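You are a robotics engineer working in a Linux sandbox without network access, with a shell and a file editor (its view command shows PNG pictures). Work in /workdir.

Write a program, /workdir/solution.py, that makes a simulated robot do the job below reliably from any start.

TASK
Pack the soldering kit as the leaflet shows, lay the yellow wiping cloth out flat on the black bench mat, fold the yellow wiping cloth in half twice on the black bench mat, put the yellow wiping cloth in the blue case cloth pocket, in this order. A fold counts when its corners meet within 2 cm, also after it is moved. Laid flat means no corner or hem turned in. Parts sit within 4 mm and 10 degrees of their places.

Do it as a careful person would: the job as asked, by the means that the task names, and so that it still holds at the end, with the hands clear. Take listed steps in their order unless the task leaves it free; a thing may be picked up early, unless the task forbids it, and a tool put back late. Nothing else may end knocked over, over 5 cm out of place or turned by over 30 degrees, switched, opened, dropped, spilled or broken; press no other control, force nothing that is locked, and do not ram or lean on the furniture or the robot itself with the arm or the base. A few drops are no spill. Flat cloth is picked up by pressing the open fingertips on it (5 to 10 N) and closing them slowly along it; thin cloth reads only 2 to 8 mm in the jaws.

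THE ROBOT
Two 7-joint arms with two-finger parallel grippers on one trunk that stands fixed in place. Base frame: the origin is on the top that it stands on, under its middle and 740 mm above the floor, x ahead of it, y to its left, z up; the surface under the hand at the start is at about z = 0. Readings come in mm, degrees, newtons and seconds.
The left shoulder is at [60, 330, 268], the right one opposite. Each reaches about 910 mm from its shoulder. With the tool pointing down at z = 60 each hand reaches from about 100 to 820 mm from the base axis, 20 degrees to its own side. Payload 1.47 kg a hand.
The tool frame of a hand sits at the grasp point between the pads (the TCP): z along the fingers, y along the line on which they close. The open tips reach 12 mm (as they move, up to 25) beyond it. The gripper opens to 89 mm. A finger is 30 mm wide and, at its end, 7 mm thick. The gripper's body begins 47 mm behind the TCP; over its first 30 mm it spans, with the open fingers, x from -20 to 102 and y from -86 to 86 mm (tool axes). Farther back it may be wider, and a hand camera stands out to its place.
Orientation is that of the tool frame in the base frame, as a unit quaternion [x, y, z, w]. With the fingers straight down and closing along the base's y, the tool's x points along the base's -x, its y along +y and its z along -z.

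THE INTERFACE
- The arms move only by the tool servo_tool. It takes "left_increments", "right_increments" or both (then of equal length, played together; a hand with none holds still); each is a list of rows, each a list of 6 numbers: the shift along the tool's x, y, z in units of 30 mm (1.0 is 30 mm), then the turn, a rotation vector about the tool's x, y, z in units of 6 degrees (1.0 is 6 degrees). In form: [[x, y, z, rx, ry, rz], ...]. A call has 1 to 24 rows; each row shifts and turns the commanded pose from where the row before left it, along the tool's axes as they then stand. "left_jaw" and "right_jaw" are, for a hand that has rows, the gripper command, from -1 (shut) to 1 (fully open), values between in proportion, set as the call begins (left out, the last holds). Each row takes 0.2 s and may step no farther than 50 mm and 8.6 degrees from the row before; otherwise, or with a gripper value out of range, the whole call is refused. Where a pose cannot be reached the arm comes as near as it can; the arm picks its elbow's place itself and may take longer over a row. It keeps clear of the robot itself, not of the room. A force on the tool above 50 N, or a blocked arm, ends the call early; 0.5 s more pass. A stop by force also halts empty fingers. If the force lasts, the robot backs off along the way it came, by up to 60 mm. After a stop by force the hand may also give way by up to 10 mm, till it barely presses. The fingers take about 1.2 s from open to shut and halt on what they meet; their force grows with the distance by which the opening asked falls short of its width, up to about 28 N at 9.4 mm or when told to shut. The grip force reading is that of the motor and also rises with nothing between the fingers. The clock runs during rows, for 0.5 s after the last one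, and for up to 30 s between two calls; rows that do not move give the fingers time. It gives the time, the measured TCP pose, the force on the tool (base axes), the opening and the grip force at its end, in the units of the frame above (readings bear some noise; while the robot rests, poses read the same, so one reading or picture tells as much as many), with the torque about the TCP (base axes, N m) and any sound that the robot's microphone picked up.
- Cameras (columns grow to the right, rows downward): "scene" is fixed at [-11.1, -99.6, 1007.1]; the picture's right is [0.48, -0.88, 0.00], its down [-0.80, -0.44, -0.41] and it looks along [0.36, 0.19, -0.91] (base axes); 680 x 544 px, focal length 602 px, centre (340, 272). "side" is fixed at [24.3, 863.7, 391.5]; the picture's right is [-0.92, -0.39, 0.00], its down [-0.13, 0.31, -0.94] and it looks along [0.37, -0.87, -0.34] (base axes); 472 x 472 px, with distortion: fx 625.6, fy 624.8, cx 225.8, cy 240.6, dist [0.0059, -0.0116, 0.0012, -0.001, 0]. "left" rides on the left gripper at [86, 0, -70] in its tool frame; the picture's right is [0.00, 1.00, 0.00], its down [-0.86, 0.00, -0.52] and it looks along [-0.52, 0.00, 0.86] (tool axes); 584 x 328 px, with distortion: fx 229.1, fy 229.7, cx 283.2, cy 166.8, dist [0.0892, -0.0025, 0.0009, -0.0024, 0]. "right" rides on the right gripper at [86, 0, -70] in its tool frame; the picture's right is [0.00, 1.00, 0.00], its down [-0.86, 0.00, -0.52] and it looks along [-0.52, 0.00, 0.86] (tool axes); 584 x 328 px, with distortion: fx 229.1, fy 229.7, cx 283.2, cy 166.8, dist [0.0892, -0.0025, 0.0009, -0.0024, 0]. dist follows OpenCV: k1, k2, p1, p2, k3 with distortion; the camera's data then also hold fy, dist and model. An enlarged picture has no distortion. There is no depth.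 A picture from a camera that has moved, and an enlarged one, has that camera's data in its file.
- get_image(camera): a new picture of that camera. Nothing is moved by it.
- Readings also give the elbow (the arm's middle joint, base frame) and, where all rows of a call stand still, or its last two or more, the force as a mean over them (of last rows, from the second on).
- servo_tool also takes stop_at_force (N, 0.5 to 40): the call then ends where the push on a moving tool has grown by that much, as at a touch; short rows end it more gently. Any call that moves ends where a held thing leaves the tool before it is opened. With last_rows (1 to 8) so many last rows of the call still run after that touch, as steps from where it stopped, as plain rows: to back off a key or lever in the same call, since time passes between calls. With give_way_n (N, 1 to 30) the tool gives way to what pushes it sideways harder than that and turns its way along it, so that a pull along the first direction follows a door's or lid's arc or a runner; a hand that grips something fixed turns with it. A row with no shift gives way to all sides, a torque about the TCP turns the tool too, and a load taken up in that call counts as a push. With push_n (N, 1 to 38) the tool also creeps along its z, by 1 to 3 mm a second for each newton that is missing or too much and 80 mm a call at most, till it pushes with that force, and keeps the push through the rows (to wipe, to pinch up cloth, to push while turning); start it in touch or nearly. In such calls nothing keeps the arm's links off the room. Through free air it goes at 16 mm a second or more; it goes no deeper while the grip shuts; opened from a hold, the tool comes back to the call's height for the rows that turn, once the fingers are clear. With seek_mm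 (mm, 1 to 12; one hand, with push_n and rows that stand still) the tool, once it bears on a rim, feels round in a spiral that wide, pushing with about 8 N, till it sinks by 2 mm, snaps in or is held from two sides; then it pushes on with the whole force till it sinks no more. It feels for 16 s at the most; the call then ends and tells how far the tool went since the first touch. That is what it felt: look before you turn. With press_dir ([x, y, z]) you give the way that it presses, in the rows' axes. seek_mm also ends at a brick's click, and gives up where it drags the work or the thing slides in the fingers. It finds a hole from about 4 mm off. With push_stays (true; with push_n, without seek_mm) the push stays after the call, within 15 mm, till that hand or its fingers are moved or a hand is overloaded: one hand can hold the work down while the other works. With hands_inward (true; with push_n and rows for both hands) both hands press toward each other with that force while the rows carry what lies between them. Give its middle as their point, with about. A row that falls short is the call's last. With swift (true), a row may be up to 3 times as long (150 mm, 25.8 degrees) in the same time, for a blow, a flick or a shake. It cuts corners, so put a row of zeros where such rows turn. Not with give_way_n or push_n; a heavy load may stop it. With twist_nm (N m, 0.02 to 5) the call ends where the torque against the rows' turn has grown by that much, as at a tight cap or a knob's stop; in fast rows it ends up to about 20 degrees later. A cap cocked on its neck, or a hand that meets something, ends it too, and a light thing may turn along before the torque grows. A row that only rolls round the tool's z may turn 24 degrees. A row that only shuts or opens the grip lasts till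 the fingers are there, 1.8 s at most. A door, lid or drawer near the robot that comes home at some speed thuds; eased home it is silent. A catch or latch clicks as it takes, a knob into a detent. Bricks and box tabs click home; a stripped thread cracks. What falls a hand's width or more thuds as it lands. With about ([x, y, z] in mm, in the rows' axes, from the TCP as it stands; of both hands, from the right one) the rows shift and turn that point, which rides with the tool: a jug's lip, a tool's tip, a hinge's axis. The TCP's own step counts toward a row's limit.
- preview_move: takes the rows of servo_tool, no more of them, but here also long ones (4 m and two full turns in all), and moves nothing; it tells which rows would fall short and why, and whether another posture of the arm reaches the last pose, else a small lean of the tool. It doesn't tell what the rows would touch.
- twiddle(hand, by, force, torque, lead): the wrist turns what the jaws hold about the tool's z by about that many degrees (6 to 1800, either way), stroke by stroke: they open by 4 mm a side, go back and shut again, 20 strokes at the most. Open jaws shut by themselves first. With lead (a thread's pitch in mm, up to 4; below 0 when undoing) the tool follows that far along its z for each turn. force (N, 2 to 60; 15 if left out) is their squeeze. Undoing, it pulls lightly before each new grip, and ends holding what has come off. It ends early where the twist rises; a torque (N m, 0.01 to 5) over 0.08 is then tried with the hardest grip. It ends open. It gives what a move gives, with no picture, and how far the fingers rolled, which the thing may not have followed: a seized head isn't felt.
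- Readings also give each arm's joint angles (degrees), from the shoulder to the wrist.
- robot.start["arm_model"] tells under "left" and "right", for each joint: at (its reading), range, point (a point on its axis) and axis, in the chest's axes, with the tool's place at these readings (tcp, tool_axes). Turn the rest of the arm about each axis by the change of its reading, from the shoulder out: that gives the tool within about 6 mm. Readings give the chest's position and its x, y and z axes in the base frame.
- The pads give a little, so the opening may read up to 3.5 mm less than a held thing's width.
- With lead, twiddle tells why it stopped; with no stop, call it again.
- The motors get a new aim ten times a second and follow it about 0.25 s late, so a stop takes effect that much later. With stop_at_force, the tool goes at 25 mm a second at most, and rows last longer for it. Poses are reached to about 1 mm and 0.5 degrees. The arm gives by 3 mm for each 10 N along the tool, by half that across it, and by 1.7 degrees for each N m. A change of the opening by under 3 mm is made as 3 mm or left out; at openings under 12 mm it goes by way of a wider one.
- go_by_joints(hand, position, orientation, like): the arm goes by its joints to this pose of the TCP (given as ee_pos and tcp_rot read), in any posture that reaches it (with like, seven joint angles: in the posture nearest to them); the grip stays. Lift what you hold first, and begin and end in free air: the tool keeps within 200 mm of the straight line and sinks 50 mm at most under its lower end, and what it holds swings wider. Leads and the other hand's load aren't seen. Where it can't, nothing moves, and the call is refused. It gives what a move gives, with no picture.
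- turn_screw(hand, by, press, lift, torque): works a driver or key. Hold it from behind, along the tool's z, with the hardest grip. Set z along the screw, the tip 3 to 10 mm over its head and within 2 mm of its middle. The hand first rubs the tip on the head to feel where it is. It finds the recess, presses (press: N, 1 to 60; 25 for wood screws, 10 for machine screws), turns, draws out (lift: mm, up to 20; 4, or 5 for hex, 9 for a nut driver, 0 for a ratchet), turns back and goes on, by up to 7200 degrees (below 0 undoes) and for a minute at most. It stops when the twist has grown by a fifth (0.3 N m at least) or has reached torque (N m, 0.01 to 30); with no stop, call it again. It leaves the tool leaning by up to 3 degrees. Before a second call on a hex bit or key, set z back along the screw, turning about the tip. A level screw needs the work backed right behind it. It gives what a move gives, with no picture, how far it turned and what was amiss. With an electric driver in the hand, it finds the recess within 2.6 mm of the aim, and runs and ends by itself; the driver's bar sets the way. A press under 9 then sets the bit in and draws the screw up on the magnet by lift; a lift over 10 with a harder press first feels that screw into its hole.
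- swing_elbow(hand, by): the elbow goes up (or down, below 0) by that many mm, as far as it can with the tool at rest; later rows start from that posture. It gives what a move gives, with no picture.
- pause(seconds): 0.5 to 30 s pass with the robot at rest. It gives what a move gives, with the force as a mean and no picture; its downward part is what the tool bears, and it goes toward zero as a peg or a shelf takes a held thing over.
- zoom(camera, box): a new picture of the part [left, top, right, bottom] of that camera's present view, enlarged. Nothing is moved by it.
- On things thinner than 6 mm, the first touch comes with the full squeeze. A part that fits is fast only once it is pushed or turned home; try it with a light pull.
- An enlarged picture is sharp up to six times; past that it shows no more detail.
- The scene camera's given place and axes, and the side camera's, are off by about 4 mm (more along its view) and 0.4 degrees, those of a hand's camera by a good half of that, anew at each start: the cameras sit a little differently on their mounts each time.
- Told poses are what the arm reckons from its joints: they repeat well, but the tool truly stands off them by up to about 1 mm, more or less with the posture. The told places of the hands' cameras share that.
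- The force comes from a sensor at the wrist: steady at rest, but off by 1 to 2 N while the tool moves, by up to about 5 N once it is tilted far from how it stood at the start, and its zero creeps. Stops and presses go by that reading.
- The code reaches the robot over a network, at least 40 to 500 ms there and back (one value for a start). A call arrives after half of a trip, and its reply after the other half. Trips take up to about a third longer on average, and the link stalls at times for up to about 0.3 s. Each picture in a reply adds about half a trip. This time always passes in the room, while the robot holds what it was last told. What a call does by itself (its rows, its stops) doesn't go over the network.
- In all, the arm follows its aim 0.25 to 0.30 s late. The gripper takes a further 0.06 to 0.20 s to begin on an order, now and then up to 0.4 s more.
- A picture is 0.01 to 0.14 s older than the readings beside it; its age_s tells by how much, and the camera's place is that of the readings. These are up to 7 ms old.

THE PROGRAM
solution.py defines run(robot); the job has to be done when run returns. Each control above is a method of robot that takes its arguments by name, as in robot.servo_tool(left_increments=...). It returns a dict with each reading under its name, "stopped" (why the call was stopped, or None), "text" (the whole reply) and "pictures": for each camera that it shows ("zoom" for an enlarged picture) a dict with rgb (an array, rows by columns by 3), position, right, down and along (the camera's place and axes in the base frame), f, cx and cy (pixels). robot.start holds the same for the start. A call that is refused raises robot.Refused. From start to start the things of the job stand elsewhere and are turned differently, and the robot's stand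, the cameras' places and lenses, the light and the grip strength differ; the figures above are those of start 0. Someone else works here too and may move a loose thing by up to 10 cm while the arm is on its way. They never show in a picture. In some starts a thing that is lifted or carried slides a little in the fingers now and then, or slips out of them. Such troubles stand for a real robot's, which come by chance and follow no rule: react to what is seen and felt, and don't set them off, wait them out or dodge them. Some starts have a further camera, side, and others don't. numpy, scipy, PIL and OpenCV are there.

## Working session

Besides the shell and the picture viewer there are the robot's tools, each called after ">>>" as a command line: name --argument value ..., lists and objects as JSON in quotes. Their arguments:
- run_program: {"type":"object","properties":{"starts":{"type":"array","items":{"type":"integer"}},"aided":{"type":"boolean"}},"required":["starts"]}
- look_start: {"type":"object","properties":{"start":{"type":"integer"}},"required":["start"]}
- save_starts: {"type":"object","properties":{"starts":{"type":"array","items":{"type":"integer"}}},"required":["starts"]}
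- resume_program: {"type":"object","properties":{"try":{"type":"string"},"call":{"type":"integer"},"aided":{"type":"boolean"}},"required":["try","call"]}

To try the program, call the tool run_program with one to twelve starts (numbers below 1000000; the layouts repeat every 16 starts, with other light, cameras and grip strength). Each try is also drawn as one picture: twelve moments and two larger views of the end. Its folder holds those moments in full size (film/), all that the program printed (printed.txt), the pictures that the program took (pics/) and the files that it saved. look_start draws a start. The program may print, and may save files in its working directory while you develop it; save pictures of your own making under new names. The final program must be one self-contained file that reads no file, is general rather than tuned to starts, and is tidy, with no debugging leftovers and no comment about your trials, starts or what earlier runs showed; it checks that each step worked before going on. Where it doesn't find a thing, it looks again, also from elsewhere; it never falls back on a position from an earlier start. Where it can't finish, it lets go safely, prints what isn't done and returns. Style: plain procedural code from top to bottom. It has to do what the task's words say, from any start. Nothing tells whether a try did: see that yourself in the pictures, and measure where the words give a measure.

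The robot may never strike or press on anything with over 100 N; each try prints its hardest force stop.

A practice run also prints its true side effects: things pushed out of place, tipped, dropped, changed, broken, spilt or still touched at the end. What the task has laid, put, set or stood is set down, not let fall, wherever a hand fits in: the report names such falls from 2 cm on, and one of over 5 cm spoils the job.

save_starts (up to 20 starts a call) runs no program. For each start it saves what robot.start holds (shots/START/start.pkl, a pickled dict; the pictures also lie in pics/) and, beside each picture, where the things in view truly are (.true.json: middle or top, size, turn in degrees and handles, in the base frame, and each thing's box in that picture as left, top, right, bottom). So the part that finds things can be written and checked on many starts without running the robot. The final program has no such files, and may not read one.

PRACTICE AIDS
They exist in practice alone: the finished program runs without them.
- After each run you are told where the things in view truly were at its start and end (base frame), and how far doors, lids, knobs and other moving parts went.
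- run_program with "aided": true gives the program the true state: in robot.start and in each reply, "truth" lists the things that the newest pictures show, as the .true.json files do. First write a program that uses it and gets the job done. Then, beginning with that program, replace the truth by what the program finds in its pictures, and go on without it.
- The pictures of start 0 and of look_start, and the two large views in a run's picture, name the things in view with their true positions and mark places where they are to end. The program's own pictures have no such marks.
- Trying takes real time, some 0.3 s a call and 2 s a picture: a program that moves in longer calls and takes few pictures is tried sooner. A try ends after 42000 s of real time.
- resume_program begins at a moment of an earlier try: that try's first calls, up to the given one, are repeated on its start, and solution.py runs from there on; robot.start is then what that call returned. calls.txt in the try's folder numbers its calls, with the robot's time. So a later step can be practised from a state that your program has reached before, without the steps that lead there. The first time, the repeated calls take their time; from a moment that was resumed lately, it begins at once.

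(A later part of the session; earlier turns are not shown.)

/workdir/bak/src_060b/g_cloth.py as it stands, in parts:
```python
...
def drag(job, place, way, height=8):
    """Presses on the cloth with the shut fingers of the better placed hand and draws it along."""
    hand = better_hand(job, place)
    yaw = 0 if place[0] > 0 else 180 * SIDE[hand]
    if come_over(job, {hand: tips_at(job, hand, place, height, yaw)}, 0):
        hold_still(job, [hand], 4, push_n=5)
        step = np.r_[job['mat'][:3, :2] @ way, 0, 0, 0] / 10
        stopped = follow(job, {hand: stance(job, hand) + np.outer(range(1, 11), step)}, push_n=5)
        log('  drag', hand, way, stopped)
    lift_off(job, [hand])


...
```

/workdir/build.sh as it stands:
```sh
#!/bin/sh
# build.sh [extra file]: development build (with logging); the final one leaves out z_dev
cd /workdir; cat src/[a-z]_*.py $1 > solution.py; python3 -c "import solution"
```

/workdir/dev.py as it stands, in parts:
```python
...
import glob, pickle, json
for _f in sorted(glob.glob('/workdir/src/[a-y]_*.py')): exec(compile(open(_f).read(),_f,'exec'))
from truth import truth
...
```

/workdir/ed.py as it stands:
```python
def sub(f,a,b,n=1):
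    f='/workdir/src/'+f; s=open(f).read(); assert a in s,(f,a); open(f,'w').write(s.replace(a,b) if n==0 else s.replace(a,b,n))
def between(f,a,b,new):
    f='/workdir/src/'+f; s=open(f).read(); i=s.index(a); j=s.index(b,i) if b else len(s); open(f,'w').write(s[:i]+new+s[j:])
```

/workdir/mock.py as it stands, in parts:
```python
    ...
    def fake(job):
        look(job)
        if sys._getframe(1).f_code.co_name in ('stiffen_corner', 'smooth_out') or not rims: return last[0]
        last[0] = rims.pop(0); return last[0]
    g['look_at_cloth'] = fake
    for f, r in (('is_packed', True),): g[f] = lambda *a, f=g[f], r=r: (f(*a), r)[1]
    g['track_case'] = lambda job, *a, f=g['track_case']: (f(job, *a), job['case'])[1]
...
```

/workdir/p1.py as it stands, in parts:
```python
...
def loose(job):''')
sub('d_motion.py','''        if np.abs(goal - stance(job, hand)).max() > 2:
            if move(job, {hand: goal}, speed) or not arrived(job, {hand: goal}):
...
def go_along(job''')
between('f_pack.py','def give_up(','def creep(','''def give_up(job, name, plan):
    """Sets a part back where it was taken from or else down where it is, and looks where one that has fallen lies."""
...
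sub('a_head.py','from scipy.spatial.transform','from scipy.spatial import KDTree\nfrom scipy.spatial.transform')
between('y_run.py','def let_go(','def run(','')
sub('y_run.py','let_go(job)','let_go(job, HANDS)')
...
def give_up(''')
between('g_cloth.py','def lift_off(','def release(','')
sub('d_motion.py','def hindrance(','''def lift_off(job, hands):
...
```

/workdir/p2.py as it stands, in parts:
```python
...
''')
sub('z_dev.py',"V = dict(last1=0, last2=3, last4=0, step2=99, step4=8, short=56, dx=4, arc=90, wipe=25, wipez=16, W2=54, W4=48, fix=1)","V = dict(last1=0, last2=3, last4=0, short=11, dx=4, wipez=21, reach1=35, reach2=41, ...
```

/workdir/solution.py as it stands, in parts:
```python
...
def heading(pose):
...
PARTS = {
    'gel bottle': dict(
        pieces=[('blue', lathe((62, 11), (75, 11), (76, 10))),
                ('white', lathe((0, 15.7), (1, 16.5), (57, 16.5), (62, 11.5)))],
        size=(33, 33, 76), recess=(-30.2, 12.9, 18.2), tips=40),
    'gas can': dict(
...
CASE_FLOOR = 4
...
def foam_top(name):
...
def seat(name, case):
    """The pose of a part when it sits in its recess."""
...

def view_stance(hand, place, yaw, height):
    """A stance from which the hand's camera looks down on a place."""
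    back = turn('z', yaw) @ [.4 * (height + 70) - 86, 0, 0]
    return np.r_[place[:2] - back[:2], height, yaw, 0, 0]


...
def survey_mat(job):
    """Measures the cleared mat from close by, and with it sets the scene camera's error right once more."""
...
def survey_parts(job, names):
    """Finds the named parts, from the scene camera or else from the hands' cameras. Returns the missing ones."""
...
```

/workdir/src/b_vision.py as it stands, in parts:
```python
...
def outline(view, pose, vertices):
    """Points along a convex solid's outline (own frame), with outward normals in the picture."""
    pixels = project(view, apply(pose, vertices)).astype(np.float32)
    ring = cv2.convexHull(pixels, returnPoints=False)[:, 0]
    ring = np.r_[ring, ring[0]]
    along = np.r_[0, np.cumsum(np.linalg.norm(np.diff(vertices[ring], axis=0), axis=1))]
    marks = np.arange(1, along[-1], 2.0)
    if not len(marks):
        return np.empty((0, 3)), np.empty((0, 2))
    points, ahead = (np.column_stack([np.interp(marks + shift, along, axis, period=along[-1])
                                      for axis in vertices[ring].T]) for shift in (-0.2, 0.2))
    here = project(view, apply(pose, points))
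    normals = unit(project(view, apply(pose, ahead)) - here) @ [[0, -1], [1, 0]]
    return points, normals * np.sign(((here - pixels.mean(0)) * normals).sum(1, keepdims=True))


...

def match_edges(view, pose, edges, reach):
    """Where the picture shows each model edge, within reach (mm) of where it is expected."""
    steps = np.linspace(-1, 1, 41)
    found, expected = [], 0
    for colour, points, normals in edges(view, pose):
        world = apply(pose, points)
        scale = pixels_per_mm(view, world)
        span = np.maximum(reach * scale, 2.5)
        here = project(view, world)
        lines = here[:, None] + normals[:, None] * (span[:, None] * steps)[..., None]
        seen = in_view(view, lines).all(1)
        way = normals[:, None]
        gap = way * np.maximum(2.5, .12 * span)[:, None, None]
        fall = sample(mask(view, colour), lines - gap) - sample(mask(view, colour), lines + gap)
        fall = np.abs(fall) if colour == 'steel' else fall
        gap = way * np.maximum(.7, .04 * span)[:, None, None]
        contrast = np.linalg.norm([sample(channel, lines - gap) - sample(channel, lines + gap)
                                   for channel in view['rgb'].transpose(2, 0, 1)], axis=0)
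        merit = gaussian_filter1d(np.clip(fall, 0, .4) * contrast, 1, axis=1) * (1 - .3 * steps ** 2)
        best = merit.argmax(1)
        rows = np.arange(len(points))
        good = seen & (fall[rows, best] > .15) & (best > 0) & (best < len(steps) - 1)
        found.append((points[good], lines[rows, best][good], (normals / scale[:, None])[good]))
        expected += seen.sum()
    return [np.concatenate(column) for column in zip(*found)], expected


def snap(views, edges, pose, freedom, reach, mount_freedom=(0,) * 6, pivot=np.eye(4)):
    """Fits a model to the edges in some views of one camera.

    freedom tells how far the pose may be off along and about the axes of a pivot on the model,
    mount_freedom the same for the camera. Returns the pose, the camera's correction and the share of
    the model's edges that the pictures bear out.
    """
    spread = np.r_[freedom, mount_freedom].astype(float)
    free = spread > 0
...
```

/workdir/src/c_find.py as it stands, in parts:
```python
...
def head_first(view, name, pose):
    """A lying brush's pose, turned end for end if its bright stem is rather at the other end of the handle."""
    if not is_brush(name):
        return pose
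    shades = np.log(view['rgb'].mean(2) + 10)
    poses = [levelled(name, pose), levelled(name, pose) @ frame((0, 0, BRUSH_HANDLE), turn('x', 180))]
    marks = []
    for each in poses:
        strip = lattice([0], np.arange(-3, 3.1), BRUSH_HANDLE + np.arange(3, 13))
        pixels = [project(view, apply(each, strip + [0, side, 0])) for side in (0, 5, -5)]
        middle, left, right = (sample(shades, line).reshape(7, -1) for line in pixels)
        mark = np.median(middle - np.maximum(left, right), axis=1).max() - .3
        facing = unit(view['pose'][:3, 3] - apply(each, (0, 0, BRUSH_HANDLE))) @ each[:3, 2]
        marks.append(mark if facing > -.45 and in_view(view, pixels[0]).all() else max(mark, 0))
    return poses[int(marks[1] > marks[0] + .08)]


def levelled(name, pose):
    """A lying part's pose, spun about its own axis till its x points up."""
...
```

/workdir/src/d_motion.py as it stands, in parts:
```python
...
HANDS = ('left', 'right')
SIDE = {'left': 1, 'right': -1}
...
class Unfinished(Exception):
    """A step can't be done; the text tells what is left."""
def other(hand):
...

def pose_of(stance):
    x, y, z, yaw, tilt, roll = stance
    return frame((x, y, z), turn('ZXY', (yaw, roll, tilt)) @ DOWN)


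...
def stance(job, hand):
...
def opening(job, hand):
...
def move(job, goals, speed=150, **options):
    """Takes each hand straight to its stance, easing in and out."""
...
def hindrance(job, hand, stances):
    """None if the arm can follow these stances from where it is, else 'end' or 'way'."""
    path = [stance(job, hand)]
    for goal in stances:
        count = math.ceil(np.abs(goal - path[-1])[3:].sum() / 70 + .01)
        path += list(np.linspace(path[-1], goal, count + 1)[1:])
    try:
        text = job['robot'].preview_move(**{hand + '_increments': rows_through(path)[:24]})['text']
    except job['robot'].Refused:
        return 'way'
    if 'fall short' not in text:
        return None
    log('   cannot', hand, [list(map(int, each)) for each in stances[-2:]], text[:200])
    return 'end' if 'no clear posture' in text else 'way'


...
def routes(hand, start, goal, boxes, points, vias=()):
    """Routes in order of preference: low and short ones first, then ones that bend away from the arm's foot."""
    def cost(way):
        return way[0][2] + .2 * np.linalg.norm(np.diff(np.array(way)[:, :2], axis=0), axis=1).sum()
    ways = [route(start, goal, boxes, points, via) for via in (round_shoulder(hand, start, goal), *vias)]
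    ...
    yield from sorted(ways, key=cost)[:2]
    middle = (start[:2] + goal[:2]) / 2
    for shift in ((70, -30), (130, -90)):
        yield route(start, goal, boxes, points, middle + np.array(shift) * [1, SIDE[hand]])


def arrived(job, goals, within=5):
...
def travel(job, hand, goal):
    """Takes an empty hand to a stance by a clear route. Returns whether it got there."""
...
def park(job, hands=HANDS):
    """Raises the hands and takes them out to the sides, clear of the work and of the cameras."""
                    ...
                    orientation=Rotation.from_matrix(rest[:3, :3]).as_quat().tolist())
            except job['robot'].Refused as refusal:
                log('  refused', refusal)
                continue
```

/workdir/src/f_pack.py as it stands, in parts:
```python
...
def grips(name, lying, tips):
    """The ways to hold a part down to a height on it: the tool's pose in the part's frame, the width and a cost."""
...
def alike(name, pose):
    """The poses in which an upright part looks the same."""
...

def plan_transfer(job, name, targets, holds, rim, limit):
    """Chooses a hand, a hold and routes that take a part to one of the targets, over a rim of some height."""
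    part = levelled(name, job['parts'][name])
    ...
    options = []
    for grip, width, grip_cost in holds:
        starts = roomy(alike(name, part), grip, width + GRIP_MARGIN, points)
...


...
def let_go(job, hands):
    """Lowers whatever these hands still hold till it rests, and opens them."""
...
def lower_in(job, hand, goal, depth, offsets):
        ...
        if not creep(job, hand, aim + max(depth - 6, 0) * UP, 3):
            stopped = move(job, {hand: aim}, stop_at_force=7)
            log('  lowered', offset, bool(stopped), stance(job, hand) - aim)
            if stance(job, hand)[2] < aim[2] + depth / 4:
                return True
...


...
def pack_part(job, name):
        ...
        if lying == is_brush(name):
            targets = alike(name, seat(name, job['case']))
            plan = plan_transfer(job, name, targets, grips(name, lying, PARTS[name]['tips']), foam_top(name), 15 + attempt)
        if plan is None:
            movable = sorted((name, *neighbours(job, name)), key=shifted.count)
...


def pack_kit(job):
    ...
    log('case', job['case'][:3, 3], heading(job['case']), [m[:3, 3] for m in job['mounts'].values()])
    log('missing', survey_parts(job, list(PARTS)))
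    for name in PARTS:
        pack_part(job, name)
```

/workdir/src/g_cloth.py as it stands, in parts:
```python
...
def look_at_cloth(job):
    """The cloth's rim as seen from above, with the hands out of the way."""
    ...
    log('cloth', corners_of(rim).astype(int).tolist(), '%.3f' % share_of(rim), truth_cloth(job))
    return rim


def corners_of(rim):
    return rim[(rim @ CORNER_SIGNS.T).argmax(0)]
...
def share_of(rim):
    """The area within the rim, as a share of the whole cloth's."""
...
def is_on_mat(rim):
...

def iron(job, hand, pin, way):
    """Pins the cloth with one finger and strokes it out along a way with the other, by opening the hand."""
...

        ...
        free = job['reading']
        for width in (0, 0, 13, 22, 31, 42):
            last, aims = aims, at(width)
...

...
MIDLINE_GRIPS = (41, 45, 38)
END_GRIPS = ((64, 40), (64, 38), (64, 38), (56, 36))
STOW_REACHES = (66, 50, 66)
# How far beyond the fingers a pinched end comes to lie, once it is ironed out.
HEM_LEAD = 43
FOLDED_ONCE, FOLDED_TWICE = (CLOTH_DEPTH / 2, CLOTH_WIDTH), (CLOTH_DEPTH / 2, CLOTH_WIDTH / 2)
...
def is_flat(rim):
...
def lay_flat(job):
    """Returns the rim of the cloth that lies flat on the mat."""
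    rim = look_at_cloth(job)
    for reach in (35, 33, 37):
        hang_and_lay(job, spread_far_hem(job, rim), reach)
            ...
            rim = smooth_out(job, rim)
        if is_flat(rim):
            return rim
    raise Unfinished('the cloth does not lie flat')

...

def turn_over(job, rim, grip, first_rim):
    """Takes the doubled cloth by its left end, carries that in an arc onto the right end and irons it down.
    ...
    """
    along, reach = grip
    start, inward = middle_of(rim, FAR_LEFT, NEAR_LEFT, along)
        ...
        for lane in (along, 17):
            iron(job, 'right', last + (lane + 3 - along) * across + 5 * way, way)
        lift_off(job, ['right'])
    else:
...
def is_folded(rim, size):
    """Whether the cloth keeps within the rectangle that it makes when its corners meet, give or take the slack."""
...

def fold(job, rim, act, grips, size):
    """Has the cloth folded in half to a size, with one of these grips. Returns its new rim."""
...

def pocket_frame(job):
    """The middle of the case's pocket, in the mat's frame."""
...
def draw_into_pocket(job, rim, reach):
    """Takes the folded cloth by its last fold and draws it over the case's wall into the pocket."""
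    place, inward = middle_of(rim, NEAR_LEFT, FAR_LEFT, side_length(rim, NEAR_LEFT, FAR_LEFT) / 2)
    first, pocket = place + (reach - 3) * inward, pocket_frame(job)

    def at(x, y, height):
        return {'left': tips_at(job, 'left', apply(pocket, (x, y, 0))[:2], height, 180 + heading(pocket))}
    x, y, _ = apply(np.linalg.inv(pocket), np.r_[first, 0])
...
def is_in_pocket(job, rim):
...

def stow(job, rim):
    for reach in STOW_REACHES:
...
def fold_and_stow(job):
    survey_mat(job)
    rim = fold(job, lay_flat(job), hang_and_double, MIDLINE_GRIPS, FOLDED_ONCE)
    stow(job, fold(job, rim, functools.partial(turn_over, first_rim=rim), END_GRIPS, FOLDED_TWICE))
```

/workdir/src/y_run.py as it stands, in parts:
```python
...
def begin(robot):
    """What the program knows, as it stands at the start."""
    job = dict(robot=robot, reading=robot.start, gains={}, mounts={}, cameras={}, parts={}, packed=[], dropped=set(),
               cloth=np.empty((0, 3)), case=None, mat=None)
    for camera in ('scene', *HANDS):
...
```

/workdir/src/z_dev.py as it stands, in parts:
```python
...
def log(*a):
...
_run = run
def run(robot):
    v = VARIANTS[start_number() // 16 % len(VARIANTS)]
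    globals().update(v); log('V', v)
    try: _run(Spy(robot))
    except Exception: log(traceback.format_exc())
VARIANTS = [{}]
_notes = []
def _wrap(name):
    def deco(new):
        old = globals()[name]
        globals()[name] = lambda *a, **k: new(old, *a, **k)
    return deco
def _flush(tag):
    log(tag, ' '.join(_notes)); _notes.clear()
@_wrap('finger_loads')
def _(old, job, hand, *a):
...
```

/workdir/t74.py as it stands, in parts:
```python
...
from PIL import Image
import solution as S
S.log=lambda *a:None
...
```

```bash
cd /workdir; cat > /tmp/p4.py <<'E'
import sys; sys.path.insert(0,'/workdir')
from ed import *
G='g_cloth.py'
sub(G,'def iron(job, hand, pin, way):','def iron(job, hand, pin, way, length):')
sub(G,'for width in (0, 0, 13, 22, 31, 42):','for width in (0, 0, *np.linspace(13, length, round(length / 10))):')
sub(G,"across + 5 * way, way)\n","across + 5 * way, way, 42 + gathered)\n")
sub(G,'HEM_LEAD = 43','HEM_LEAD = 46')
sub(G,"""    return rim


def corners_of""","""    job['rim'] = rim
    return rim


def corners_of""")
sub(G,'''    """Returns the rim of the cloth that lies flat on the mat."""
    rim = look_at_cloth(job)
''','''    survey_mat(job)
    rim = look_at_cloth(job)
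''')
sub(G,"""        if is_flat(rim):
            return rim
""","""        if is_flat(rim):
            return
""")
between(G,'def fold(job','def pocket_frame','''def fold(job, act, grips, size):
    """Has the cloth folded in half to a size, with one of these grips."""
    before = share_of(job['rim'])
    for grip in grips:
        act(job, job['rim'], grip)
        if share_of(look_at_cloth(job)) < .8 * before:
            break
    if not is_folded(job['rim'], size):
        raise Unfinished('the cloth does not lie corner on corner')


def fold_once(job):
    fold(job, hang_and_double, MIDLINE_GRIPS, FOLDED_ONCE)


def fold_again(job):
    fold(job, functools.partial(turn_over, first_rim=job['rim']), END_GRIPS, FOLDED_TWICE)


''')
between(G,'def stow(job',None,'''def stow(job):
    for reach in STOW_REACHES:
        draw_into_pocket(job, job['rim'], reach)
        if not is_on_mat(look_at_cloth(job)):
            break
    if not is_in_pocket(job, job['rim']):
        raise Unfinished('the cloth is not in the pocket')
    if not is_folded(job['rim'], FOLDED_TWICE):
        raise Unfinished('the cloth is in the pocket, but its corners have come apart')
''')
Y='y_run.py'
sub(Y,"cloth=np.empty((0, 3)), case=None, mat=None)","cloth=np.empty((0, 3)), case=None, mat=None, rim=None)")
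between(Y,'def run(robot)',None,'''def run(robot):
    job = begin(robot)
    steps = {'packing the kit': pack_kit, 'laying the cloth flat': lay_flat, 'the first fold': fold_once,
             'the second fold': fold_again, 'putting the cloth in its pocket': stow}
    try:
        for name in list(steps):
            steps[name](job)
            del steps[name]
        log('DONE')
    except Exception as problem:
        print(f'Not done: {", ".join(steps)} ({problem}).')
        log('NOT DONE', problem, traceback.format_exc())
        let_go(job, HANDS)
    park(job)
''')
sub('f_pack.py',"""    log('missing', survey_parts(job, list(PARTS)))
""","""    survey_parts(job, list(PARTS))
""")
sub('f_pack.py',"""            stopped = move(job, {hand: aim}, stop_at_force=7)
            log('  lowered', offset, bool(stopped), stance(job, hand) - aim)
""","""            move(job, {hand: aim}, stop_at_force=7)
            log('  lowered', offset, bool(job['reading']['stopped']), stance(job, hand) - aim)
""")
sub('d_motion.py',"""            except job['robot'].Refused as refusal:
                log('  refused', refusal)
""","""            except job['robot'].Refused:
                log('  refused')
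""")
sub('z_dev.py',"@_wrap('finger_loads')","""@_wrap('pack_kit')
def _(old, job):
    old(job); pickle.dump({k: v for k, v in job.items() if k != 'robot'}, open('job.pkl', 'wb')); log('PACKED')
@_wrap('finger_loads')""")
E
python3 /tmp/p4.py; cat > final.sh <<'E'
#!/bin/sh
# the finished program: the sources without their logging lines
cd /workdir; python3 - <<'P'
import glob,re
s=''
for f in sorted(glob.glob('src/[a-y]_*.py')):
    s+=open(f).read().strip('\n')+'\n\n\n'
s=''.join(l for l in s.splitlines(True) if not l.strip().startswith('log(')).rstrip('\n')+'\n'
assert 'log(' not in s.replace('np.log(','') and 'V[' not in s and 'pickle' not in s
open('solution.py','w').write(s)
P
python3 -c "import solution"
E
chmod +x final.sh; ./final.sh; wc solution.py; python3 -m pyflakes solution.py 2>&1 | head; awk 'length>125' solution.py | wc -l; python3 - <<'E'
import ast,re
s=open('/workdir/solution.py').read(); t=ast.parse(s)
top=[n.name for n in t.body if isinstance(n,(ast.FunctionDef,ast.ClassDef))]+[x.id for n in t.body if isinstance(n,ast.Assign) for tg in n.targets for x in ast.walk(tg) if isinstance(x,ast.Name)]
top+=[a.asname or a.name for n in t.body if isinstance(n,(ast.Import,ast.ImportFrom)) for a in n.names]
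loads=[n.id for n in ast.walk(t) if isinstance(n,ast.Name) and isinstance(n.ctx,ast.Load)]
print('unused top',[x for x in top if x not in loads])
import builtins
for f in t.body:
    if isinstance(f,ast.FunctionDef):
        st={n.id for n in ast.walk(f) if isinstance(n,ast.Name) and isinstance(n.ctx,ast.Store)}|{a.arg for n in ast.walk(f) if isinstance(n,ast.arguments) for a in n.args+[x for x in (n.vararg,n.kwarg) if x]}|{n.name for n in ast.walk(f) if isinstance(n,(ast.FunctionDef,ast.ExceptHandler)) and n is not f and n.name}
        ld={n.id for n in ast.walk(f) if isinstance(n,ast.Name) and isinstance(n.ctx,ast.Load)}
        if st-ld-{'_'}: print(f.name,'unused',st-ld-{'_'})
        und=ld-st-set(top)-set(dir(builtins))
        if und: print(f.name,'UNDEFINED',und)
        if st&set(top): print(f.name,'shadows',st&set(top))
E
```

```text
 1926 11369 87447 solution.py
python3.13: No module named pyflakes
5
unused top ['run']
outline shadows {'shift'}
match_edges shadows {'gap'}
likeness shadows {'stretch'}
levelled unused {'name'}
pose_of shadows {'stance'}
routes shadows {'shift'}
view_stance unused {'hand'}
plan_transfer shadows {'holds'}
fold shadows {'grips'}
```

```bash
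cd /workdir; cat > /tmp/p5.py <<'E'
import sys,re,glob; sys.path.insert(0,'/workdir')
from ed import *
for f in glob.glob('/workdir/src/[a-y]_*.py'):
    s=open(f).read()
    s=s.replace('levelled(name, ','levelled(')
    s=re.sub(r"view_stance\((hand|'left'), ","view_stance(",s)
    open(f,'w').write(s)
sub('b_vision.py',"np.interp(marks + shift,","np.interp(marks + lead,"); sub('b_vision.py',"for shift in (-0.2, 0.2)","for lead in (-0.2, 0.2)")
s=open('/workdir/src/b_vision.py').read(); i=s.index('def match_edges'); j=s.index('def snap')
open('/workdir/src/b_vision.py','w').write(s[:i]+re.sub(r'\bgap\b','apart',s[i:j])+s[j:])
s=open('/workdir/src/c_find.py').read(); open('/workdir/src/c_find.py','w').write(re.sub(r'\bstretch\b','bearings',s))
sub('d_motion.py',"def pose_of(stance):\n    x, y, z, yaw, tilt, roll = stance","def pose_of(each):\n    x, y, z, yaw, tilt, roll = each")
sub('d_motion.py',"for shift in ((70, -30), (130, -90)):","for bend in ((70, -30), (130, -90)):"); sub('d_motion.py',"np.array(shift) * [1, SIDE","np.array(bend) * [1, SIDE")
sub('f_pack.py',"def plan_transfer(job, name, targets, holds, rim, limit):","def plan_transfer(job, name, targets, choices, rim, limit):"); sub('f_pack.py',"grip_cost in holds:","grip_cost in choices:")
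sub('f_pack.py','"""Chooses a hand, a hold and routes that take a part to one of the targets, over a rim of some height."""','"""Chooses a hand, a grip and routes that take a part to one of the targets, over a rim of some height."""')
sub('g_cloth.py',"def fold(job, act, grips, size):","def fold(job, act, pinches, size):"); sub('g_cloth.py',"with one of these grips.","with one of these pinches."); sub('g_cloth.py',"""    for grip in grips:
        act(job, job['rim'], grip)""","""    for pinch in pinches:
        act(job, job['rim'], pinch)""")
sub('g_cloth.py',"def turn_over(job, rim, grip, first_rim):","def turn_over(job, rim, pinch, first_rim):"); sub('g_cloth.py',"along, reach = grip","along, reach = pinch")
sub('g_cloth.py','MIDLINE_GRIPS','MIDLINE_PINCHES',0); sub('g_cloth.py','END_GRIPS','END_PINCHES',0)
E
python3 /tmp/p5.py; ./final.sh; awk 'length>122 {print FNR": "$0}' solution.py; sed -n '/^def park/,/^def take/p' solution.py
```

```text
803:     if free and not arrived(job, goals) and all(np.abs(stance(job, hand) - goal).max() < 16 for hand, goal in goals.items()):
833:             travel(job, hand, np.r_[np.clip(here[0], 300, 400), SIDE[hand] * max(SIDE[hand] * here[1], -230), 260, here[3], 0, 0])
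1363:             plan = plan_transfer(job, name, targets, grips(name, lying, PARTS[name]['tips']), foam_top(name), 15 + attempt)
1598:     force, torque = (np.subtract(job['reading'][hand + key], free[hand + key]) @ rotation for key in ('_force', '_ft_torque'))
1609:     """Takes pressing hands from one aim to the next as the fingers go to an opening. Returns whether no force stopped them."""
1673:     """Each hand pins the cloth a reach from a hem with one finger and gathers it with the other. Returns whether all hold it."""
1879:         lay_hem(job, 'left', apply(pocket, (lane, end, 0))[:2], pocket[:2, 1], 180 + heading(pocket), CASE_FLOOR, reach + 2, 10)
def parking(hand):
    return np.array([330, 590 * SIDE[hand], 370, 30 * SIDE[hand], 0, 0], float)


def park(job, hands=HANDS):
    """Raises the hands and takes them out to the sides, clear of the work and of the cameras."""
    for hand in hands:
        here = stance(job, hand)
        if here[2] < 250:
            travel(job, hand, np.r_[np.clip(here[0], 300, 400), SIDE[hand] * max(SIDE[hand] * here[1], -230), 260, here[3], 0, 0])
    goals = {hand: parking(hand) for hand in hands if np.abs(stance(job, hand) - parking(hand)).max() > 10}
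    if goals:
        move(job, goals, 220)
    for hand in hands:
        if np.abs(np.subtract(job['reading'][hand + '_joint angles'], REST_JOINTS)).max() > 15:
            rest = pose_of(parking(hand))
            try:
                job['reading'] = job['robot'].go_by_joints(
                    hand=hand, position=rest[:3, 3].tolist(), like=REST_JOINTS,
                    orientation=Rotation.from_matrix(rest[:3, :3]).as_quat().tolist())
            except job['robot'].Refused:
                continue


# ---------------------------------------------------------------- looking

def take(job, camera, around=None):
```

```bash
cd /workdir; cat > /tmp/p6.py <<'E'
import sys; sys.path.insert(0,'/workdir')
from ed import *
sub('d_motion.py',"if free and not arrived(job, goals) and all(np.abs(stance(job, hand) - goal).max() < 16 for hand, goal in goals.items()):","if free and not arrived(job, goals) and arrived(job, goals, 16):")
sub('d_motion.py',"""            travel(job, hand, np.r_[np.clip(here[0], 300, 400), SIDE[hand] * max(SIDE[hand] * here[1], -230), 260, here[3], 0, 0])
""","""            y = SIDE[hand] * max(SIDE[hand] * here[1], -230)
            travel(job, hand, (np.clip(here[0], 300, 400), y, 260, here[3], 0, 0))
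""")
sub('f_pack.py',"""            targets = alike(name, seat(name, job['case']))
            plan = plan_transfer(job, name, targets, grips(name, lying, PARTS[name]['tips']), foam_top(name), 15 + attempt)
""","""            targets, choices = alike(name, seat(name, job['case'])), grips(name, lying, PARTS[name]['tips'])
            plan = plan_transfer(job, name, targets, choices, foam_top(name), 15 + attempt)
""")
G='g_cloth.py'
sub(G,"""    force, torque = (np.subtract(job['reading'][hand + key], free[hand + key]) @ rotation for key in ('_force', '_ft_torque'))
""","""    force, torque = (np.subtract(job['reading'][key], free[key]) @ rotation
                     for key in (hand + '_force', hand + '_ft_torque'))
""")
sub(G,'Takes pressing hands from one aim to the next as the fingers go to an opening. Returns whether no force stopped them.','Takes pressing hands to new aims as the fingers go to an opening. Returns whether no force stopped them.')
sub(G,'Each hand pins the cloth a reach from a hem with one finger and gathers it with the other. Returns whether all hold it.','Each hand pins the cloth a reach from a hem and gathers that hem to the pin. Returns whether all hold it.')
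sub(G,"""    first, pocket = place + (reach - 3) * inward, pocket_frame(job)
""","""    first, pocket = place + (reach - 3) * inward, pocket_frame(job)
    yaw = 180 + heading(pocket)
""")
sub(G,"height, 180 + heading(pocket))}","height, yaw)}")
sub(G,"pocket[:2, 1], 180 + heading(pocket), CASE_FLOOR","pocket[:2, 1], yaw, CASE_FLOOR")
E
python3 /tmp/p6.py; ./build.sh; python3 mock.py 14; tail -n 3 /tmp/mock/x_start14/log.txt | cut -c1-150; grep -c . /tmp/mock/x_start14/log.txt; grep -A6 "NOT DONE" /tmp/mock/x_start14/log.txt | cut -c1-160 | head -12; ./final.sh; python3 mock.py 14; cp -r src bak/src_062; cp solution.py bak/solution_062.py
python3 -c "print([5008+16*k+l for k,l in enumerate([0,2,3,4,5,6,8,10,11,13,14,15])])"
```

```text
Not done: the first fold, the second fold, putting the cloth in its pocket (the cloth does not lie corner on corner).
14 ok, sim 546

[  38 545.9 #597]   rewinding left [52.4, -32.6, -18.2, 125.2, -9.7, 86.2, -142.4]
[  38 545.9 #598]   rewinding right [47.5, -19.4, -11.0, 120.8, -3.7, 78.3, -142.1]
180
[  38 545.9 #597] NOT DONE the cloth does not lie corner on corner Traceback (most recent call last):
  File "solution.py", line 1950, in run
    steps[name](job)
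    ~~~~~~~~~~~^^^^^
  File "solution.py", line 1879, in fold_once
    fold(job, hang_and_double, MIDLINE_PINCHES, FOLDED_ONCE)
    ~~~~^^^^^^^^^^^^^^^^^^^^^^^^^^^^^^^^^^^^^^^^^^^^^^^^^^^^
Not done: the first fold, the second fold, putting the cloth in its pocket (the cloth does not lie corner on corner).
14 ok, sim 546
[5008, 5026, 5043, 5060, 5077, 5094, 5112, 5130, 5147, 5165, 5182, 5199]
```

```bash
cd /workdir; sed -i "s/for f, r in (('is_packed', True),):/for f, r in (('is_packed', True), ('is_folded', True)):/; s/last\[0\] = rims.pop(0); return last\[0\]/last[0] = job['rim'] = rims.pop(0); return last[0]/; s/or not rims: return last\[0\]/or not rims:\n            job['rim'] = last[0]; return last[0]/" mock.py; python3 mock.py 14; cmp solution.py bak/solution_062.py
```

```text
Not done: putting the cloth in its pocket (the cloth is not in the pocket).
14 ok, sim 605
```

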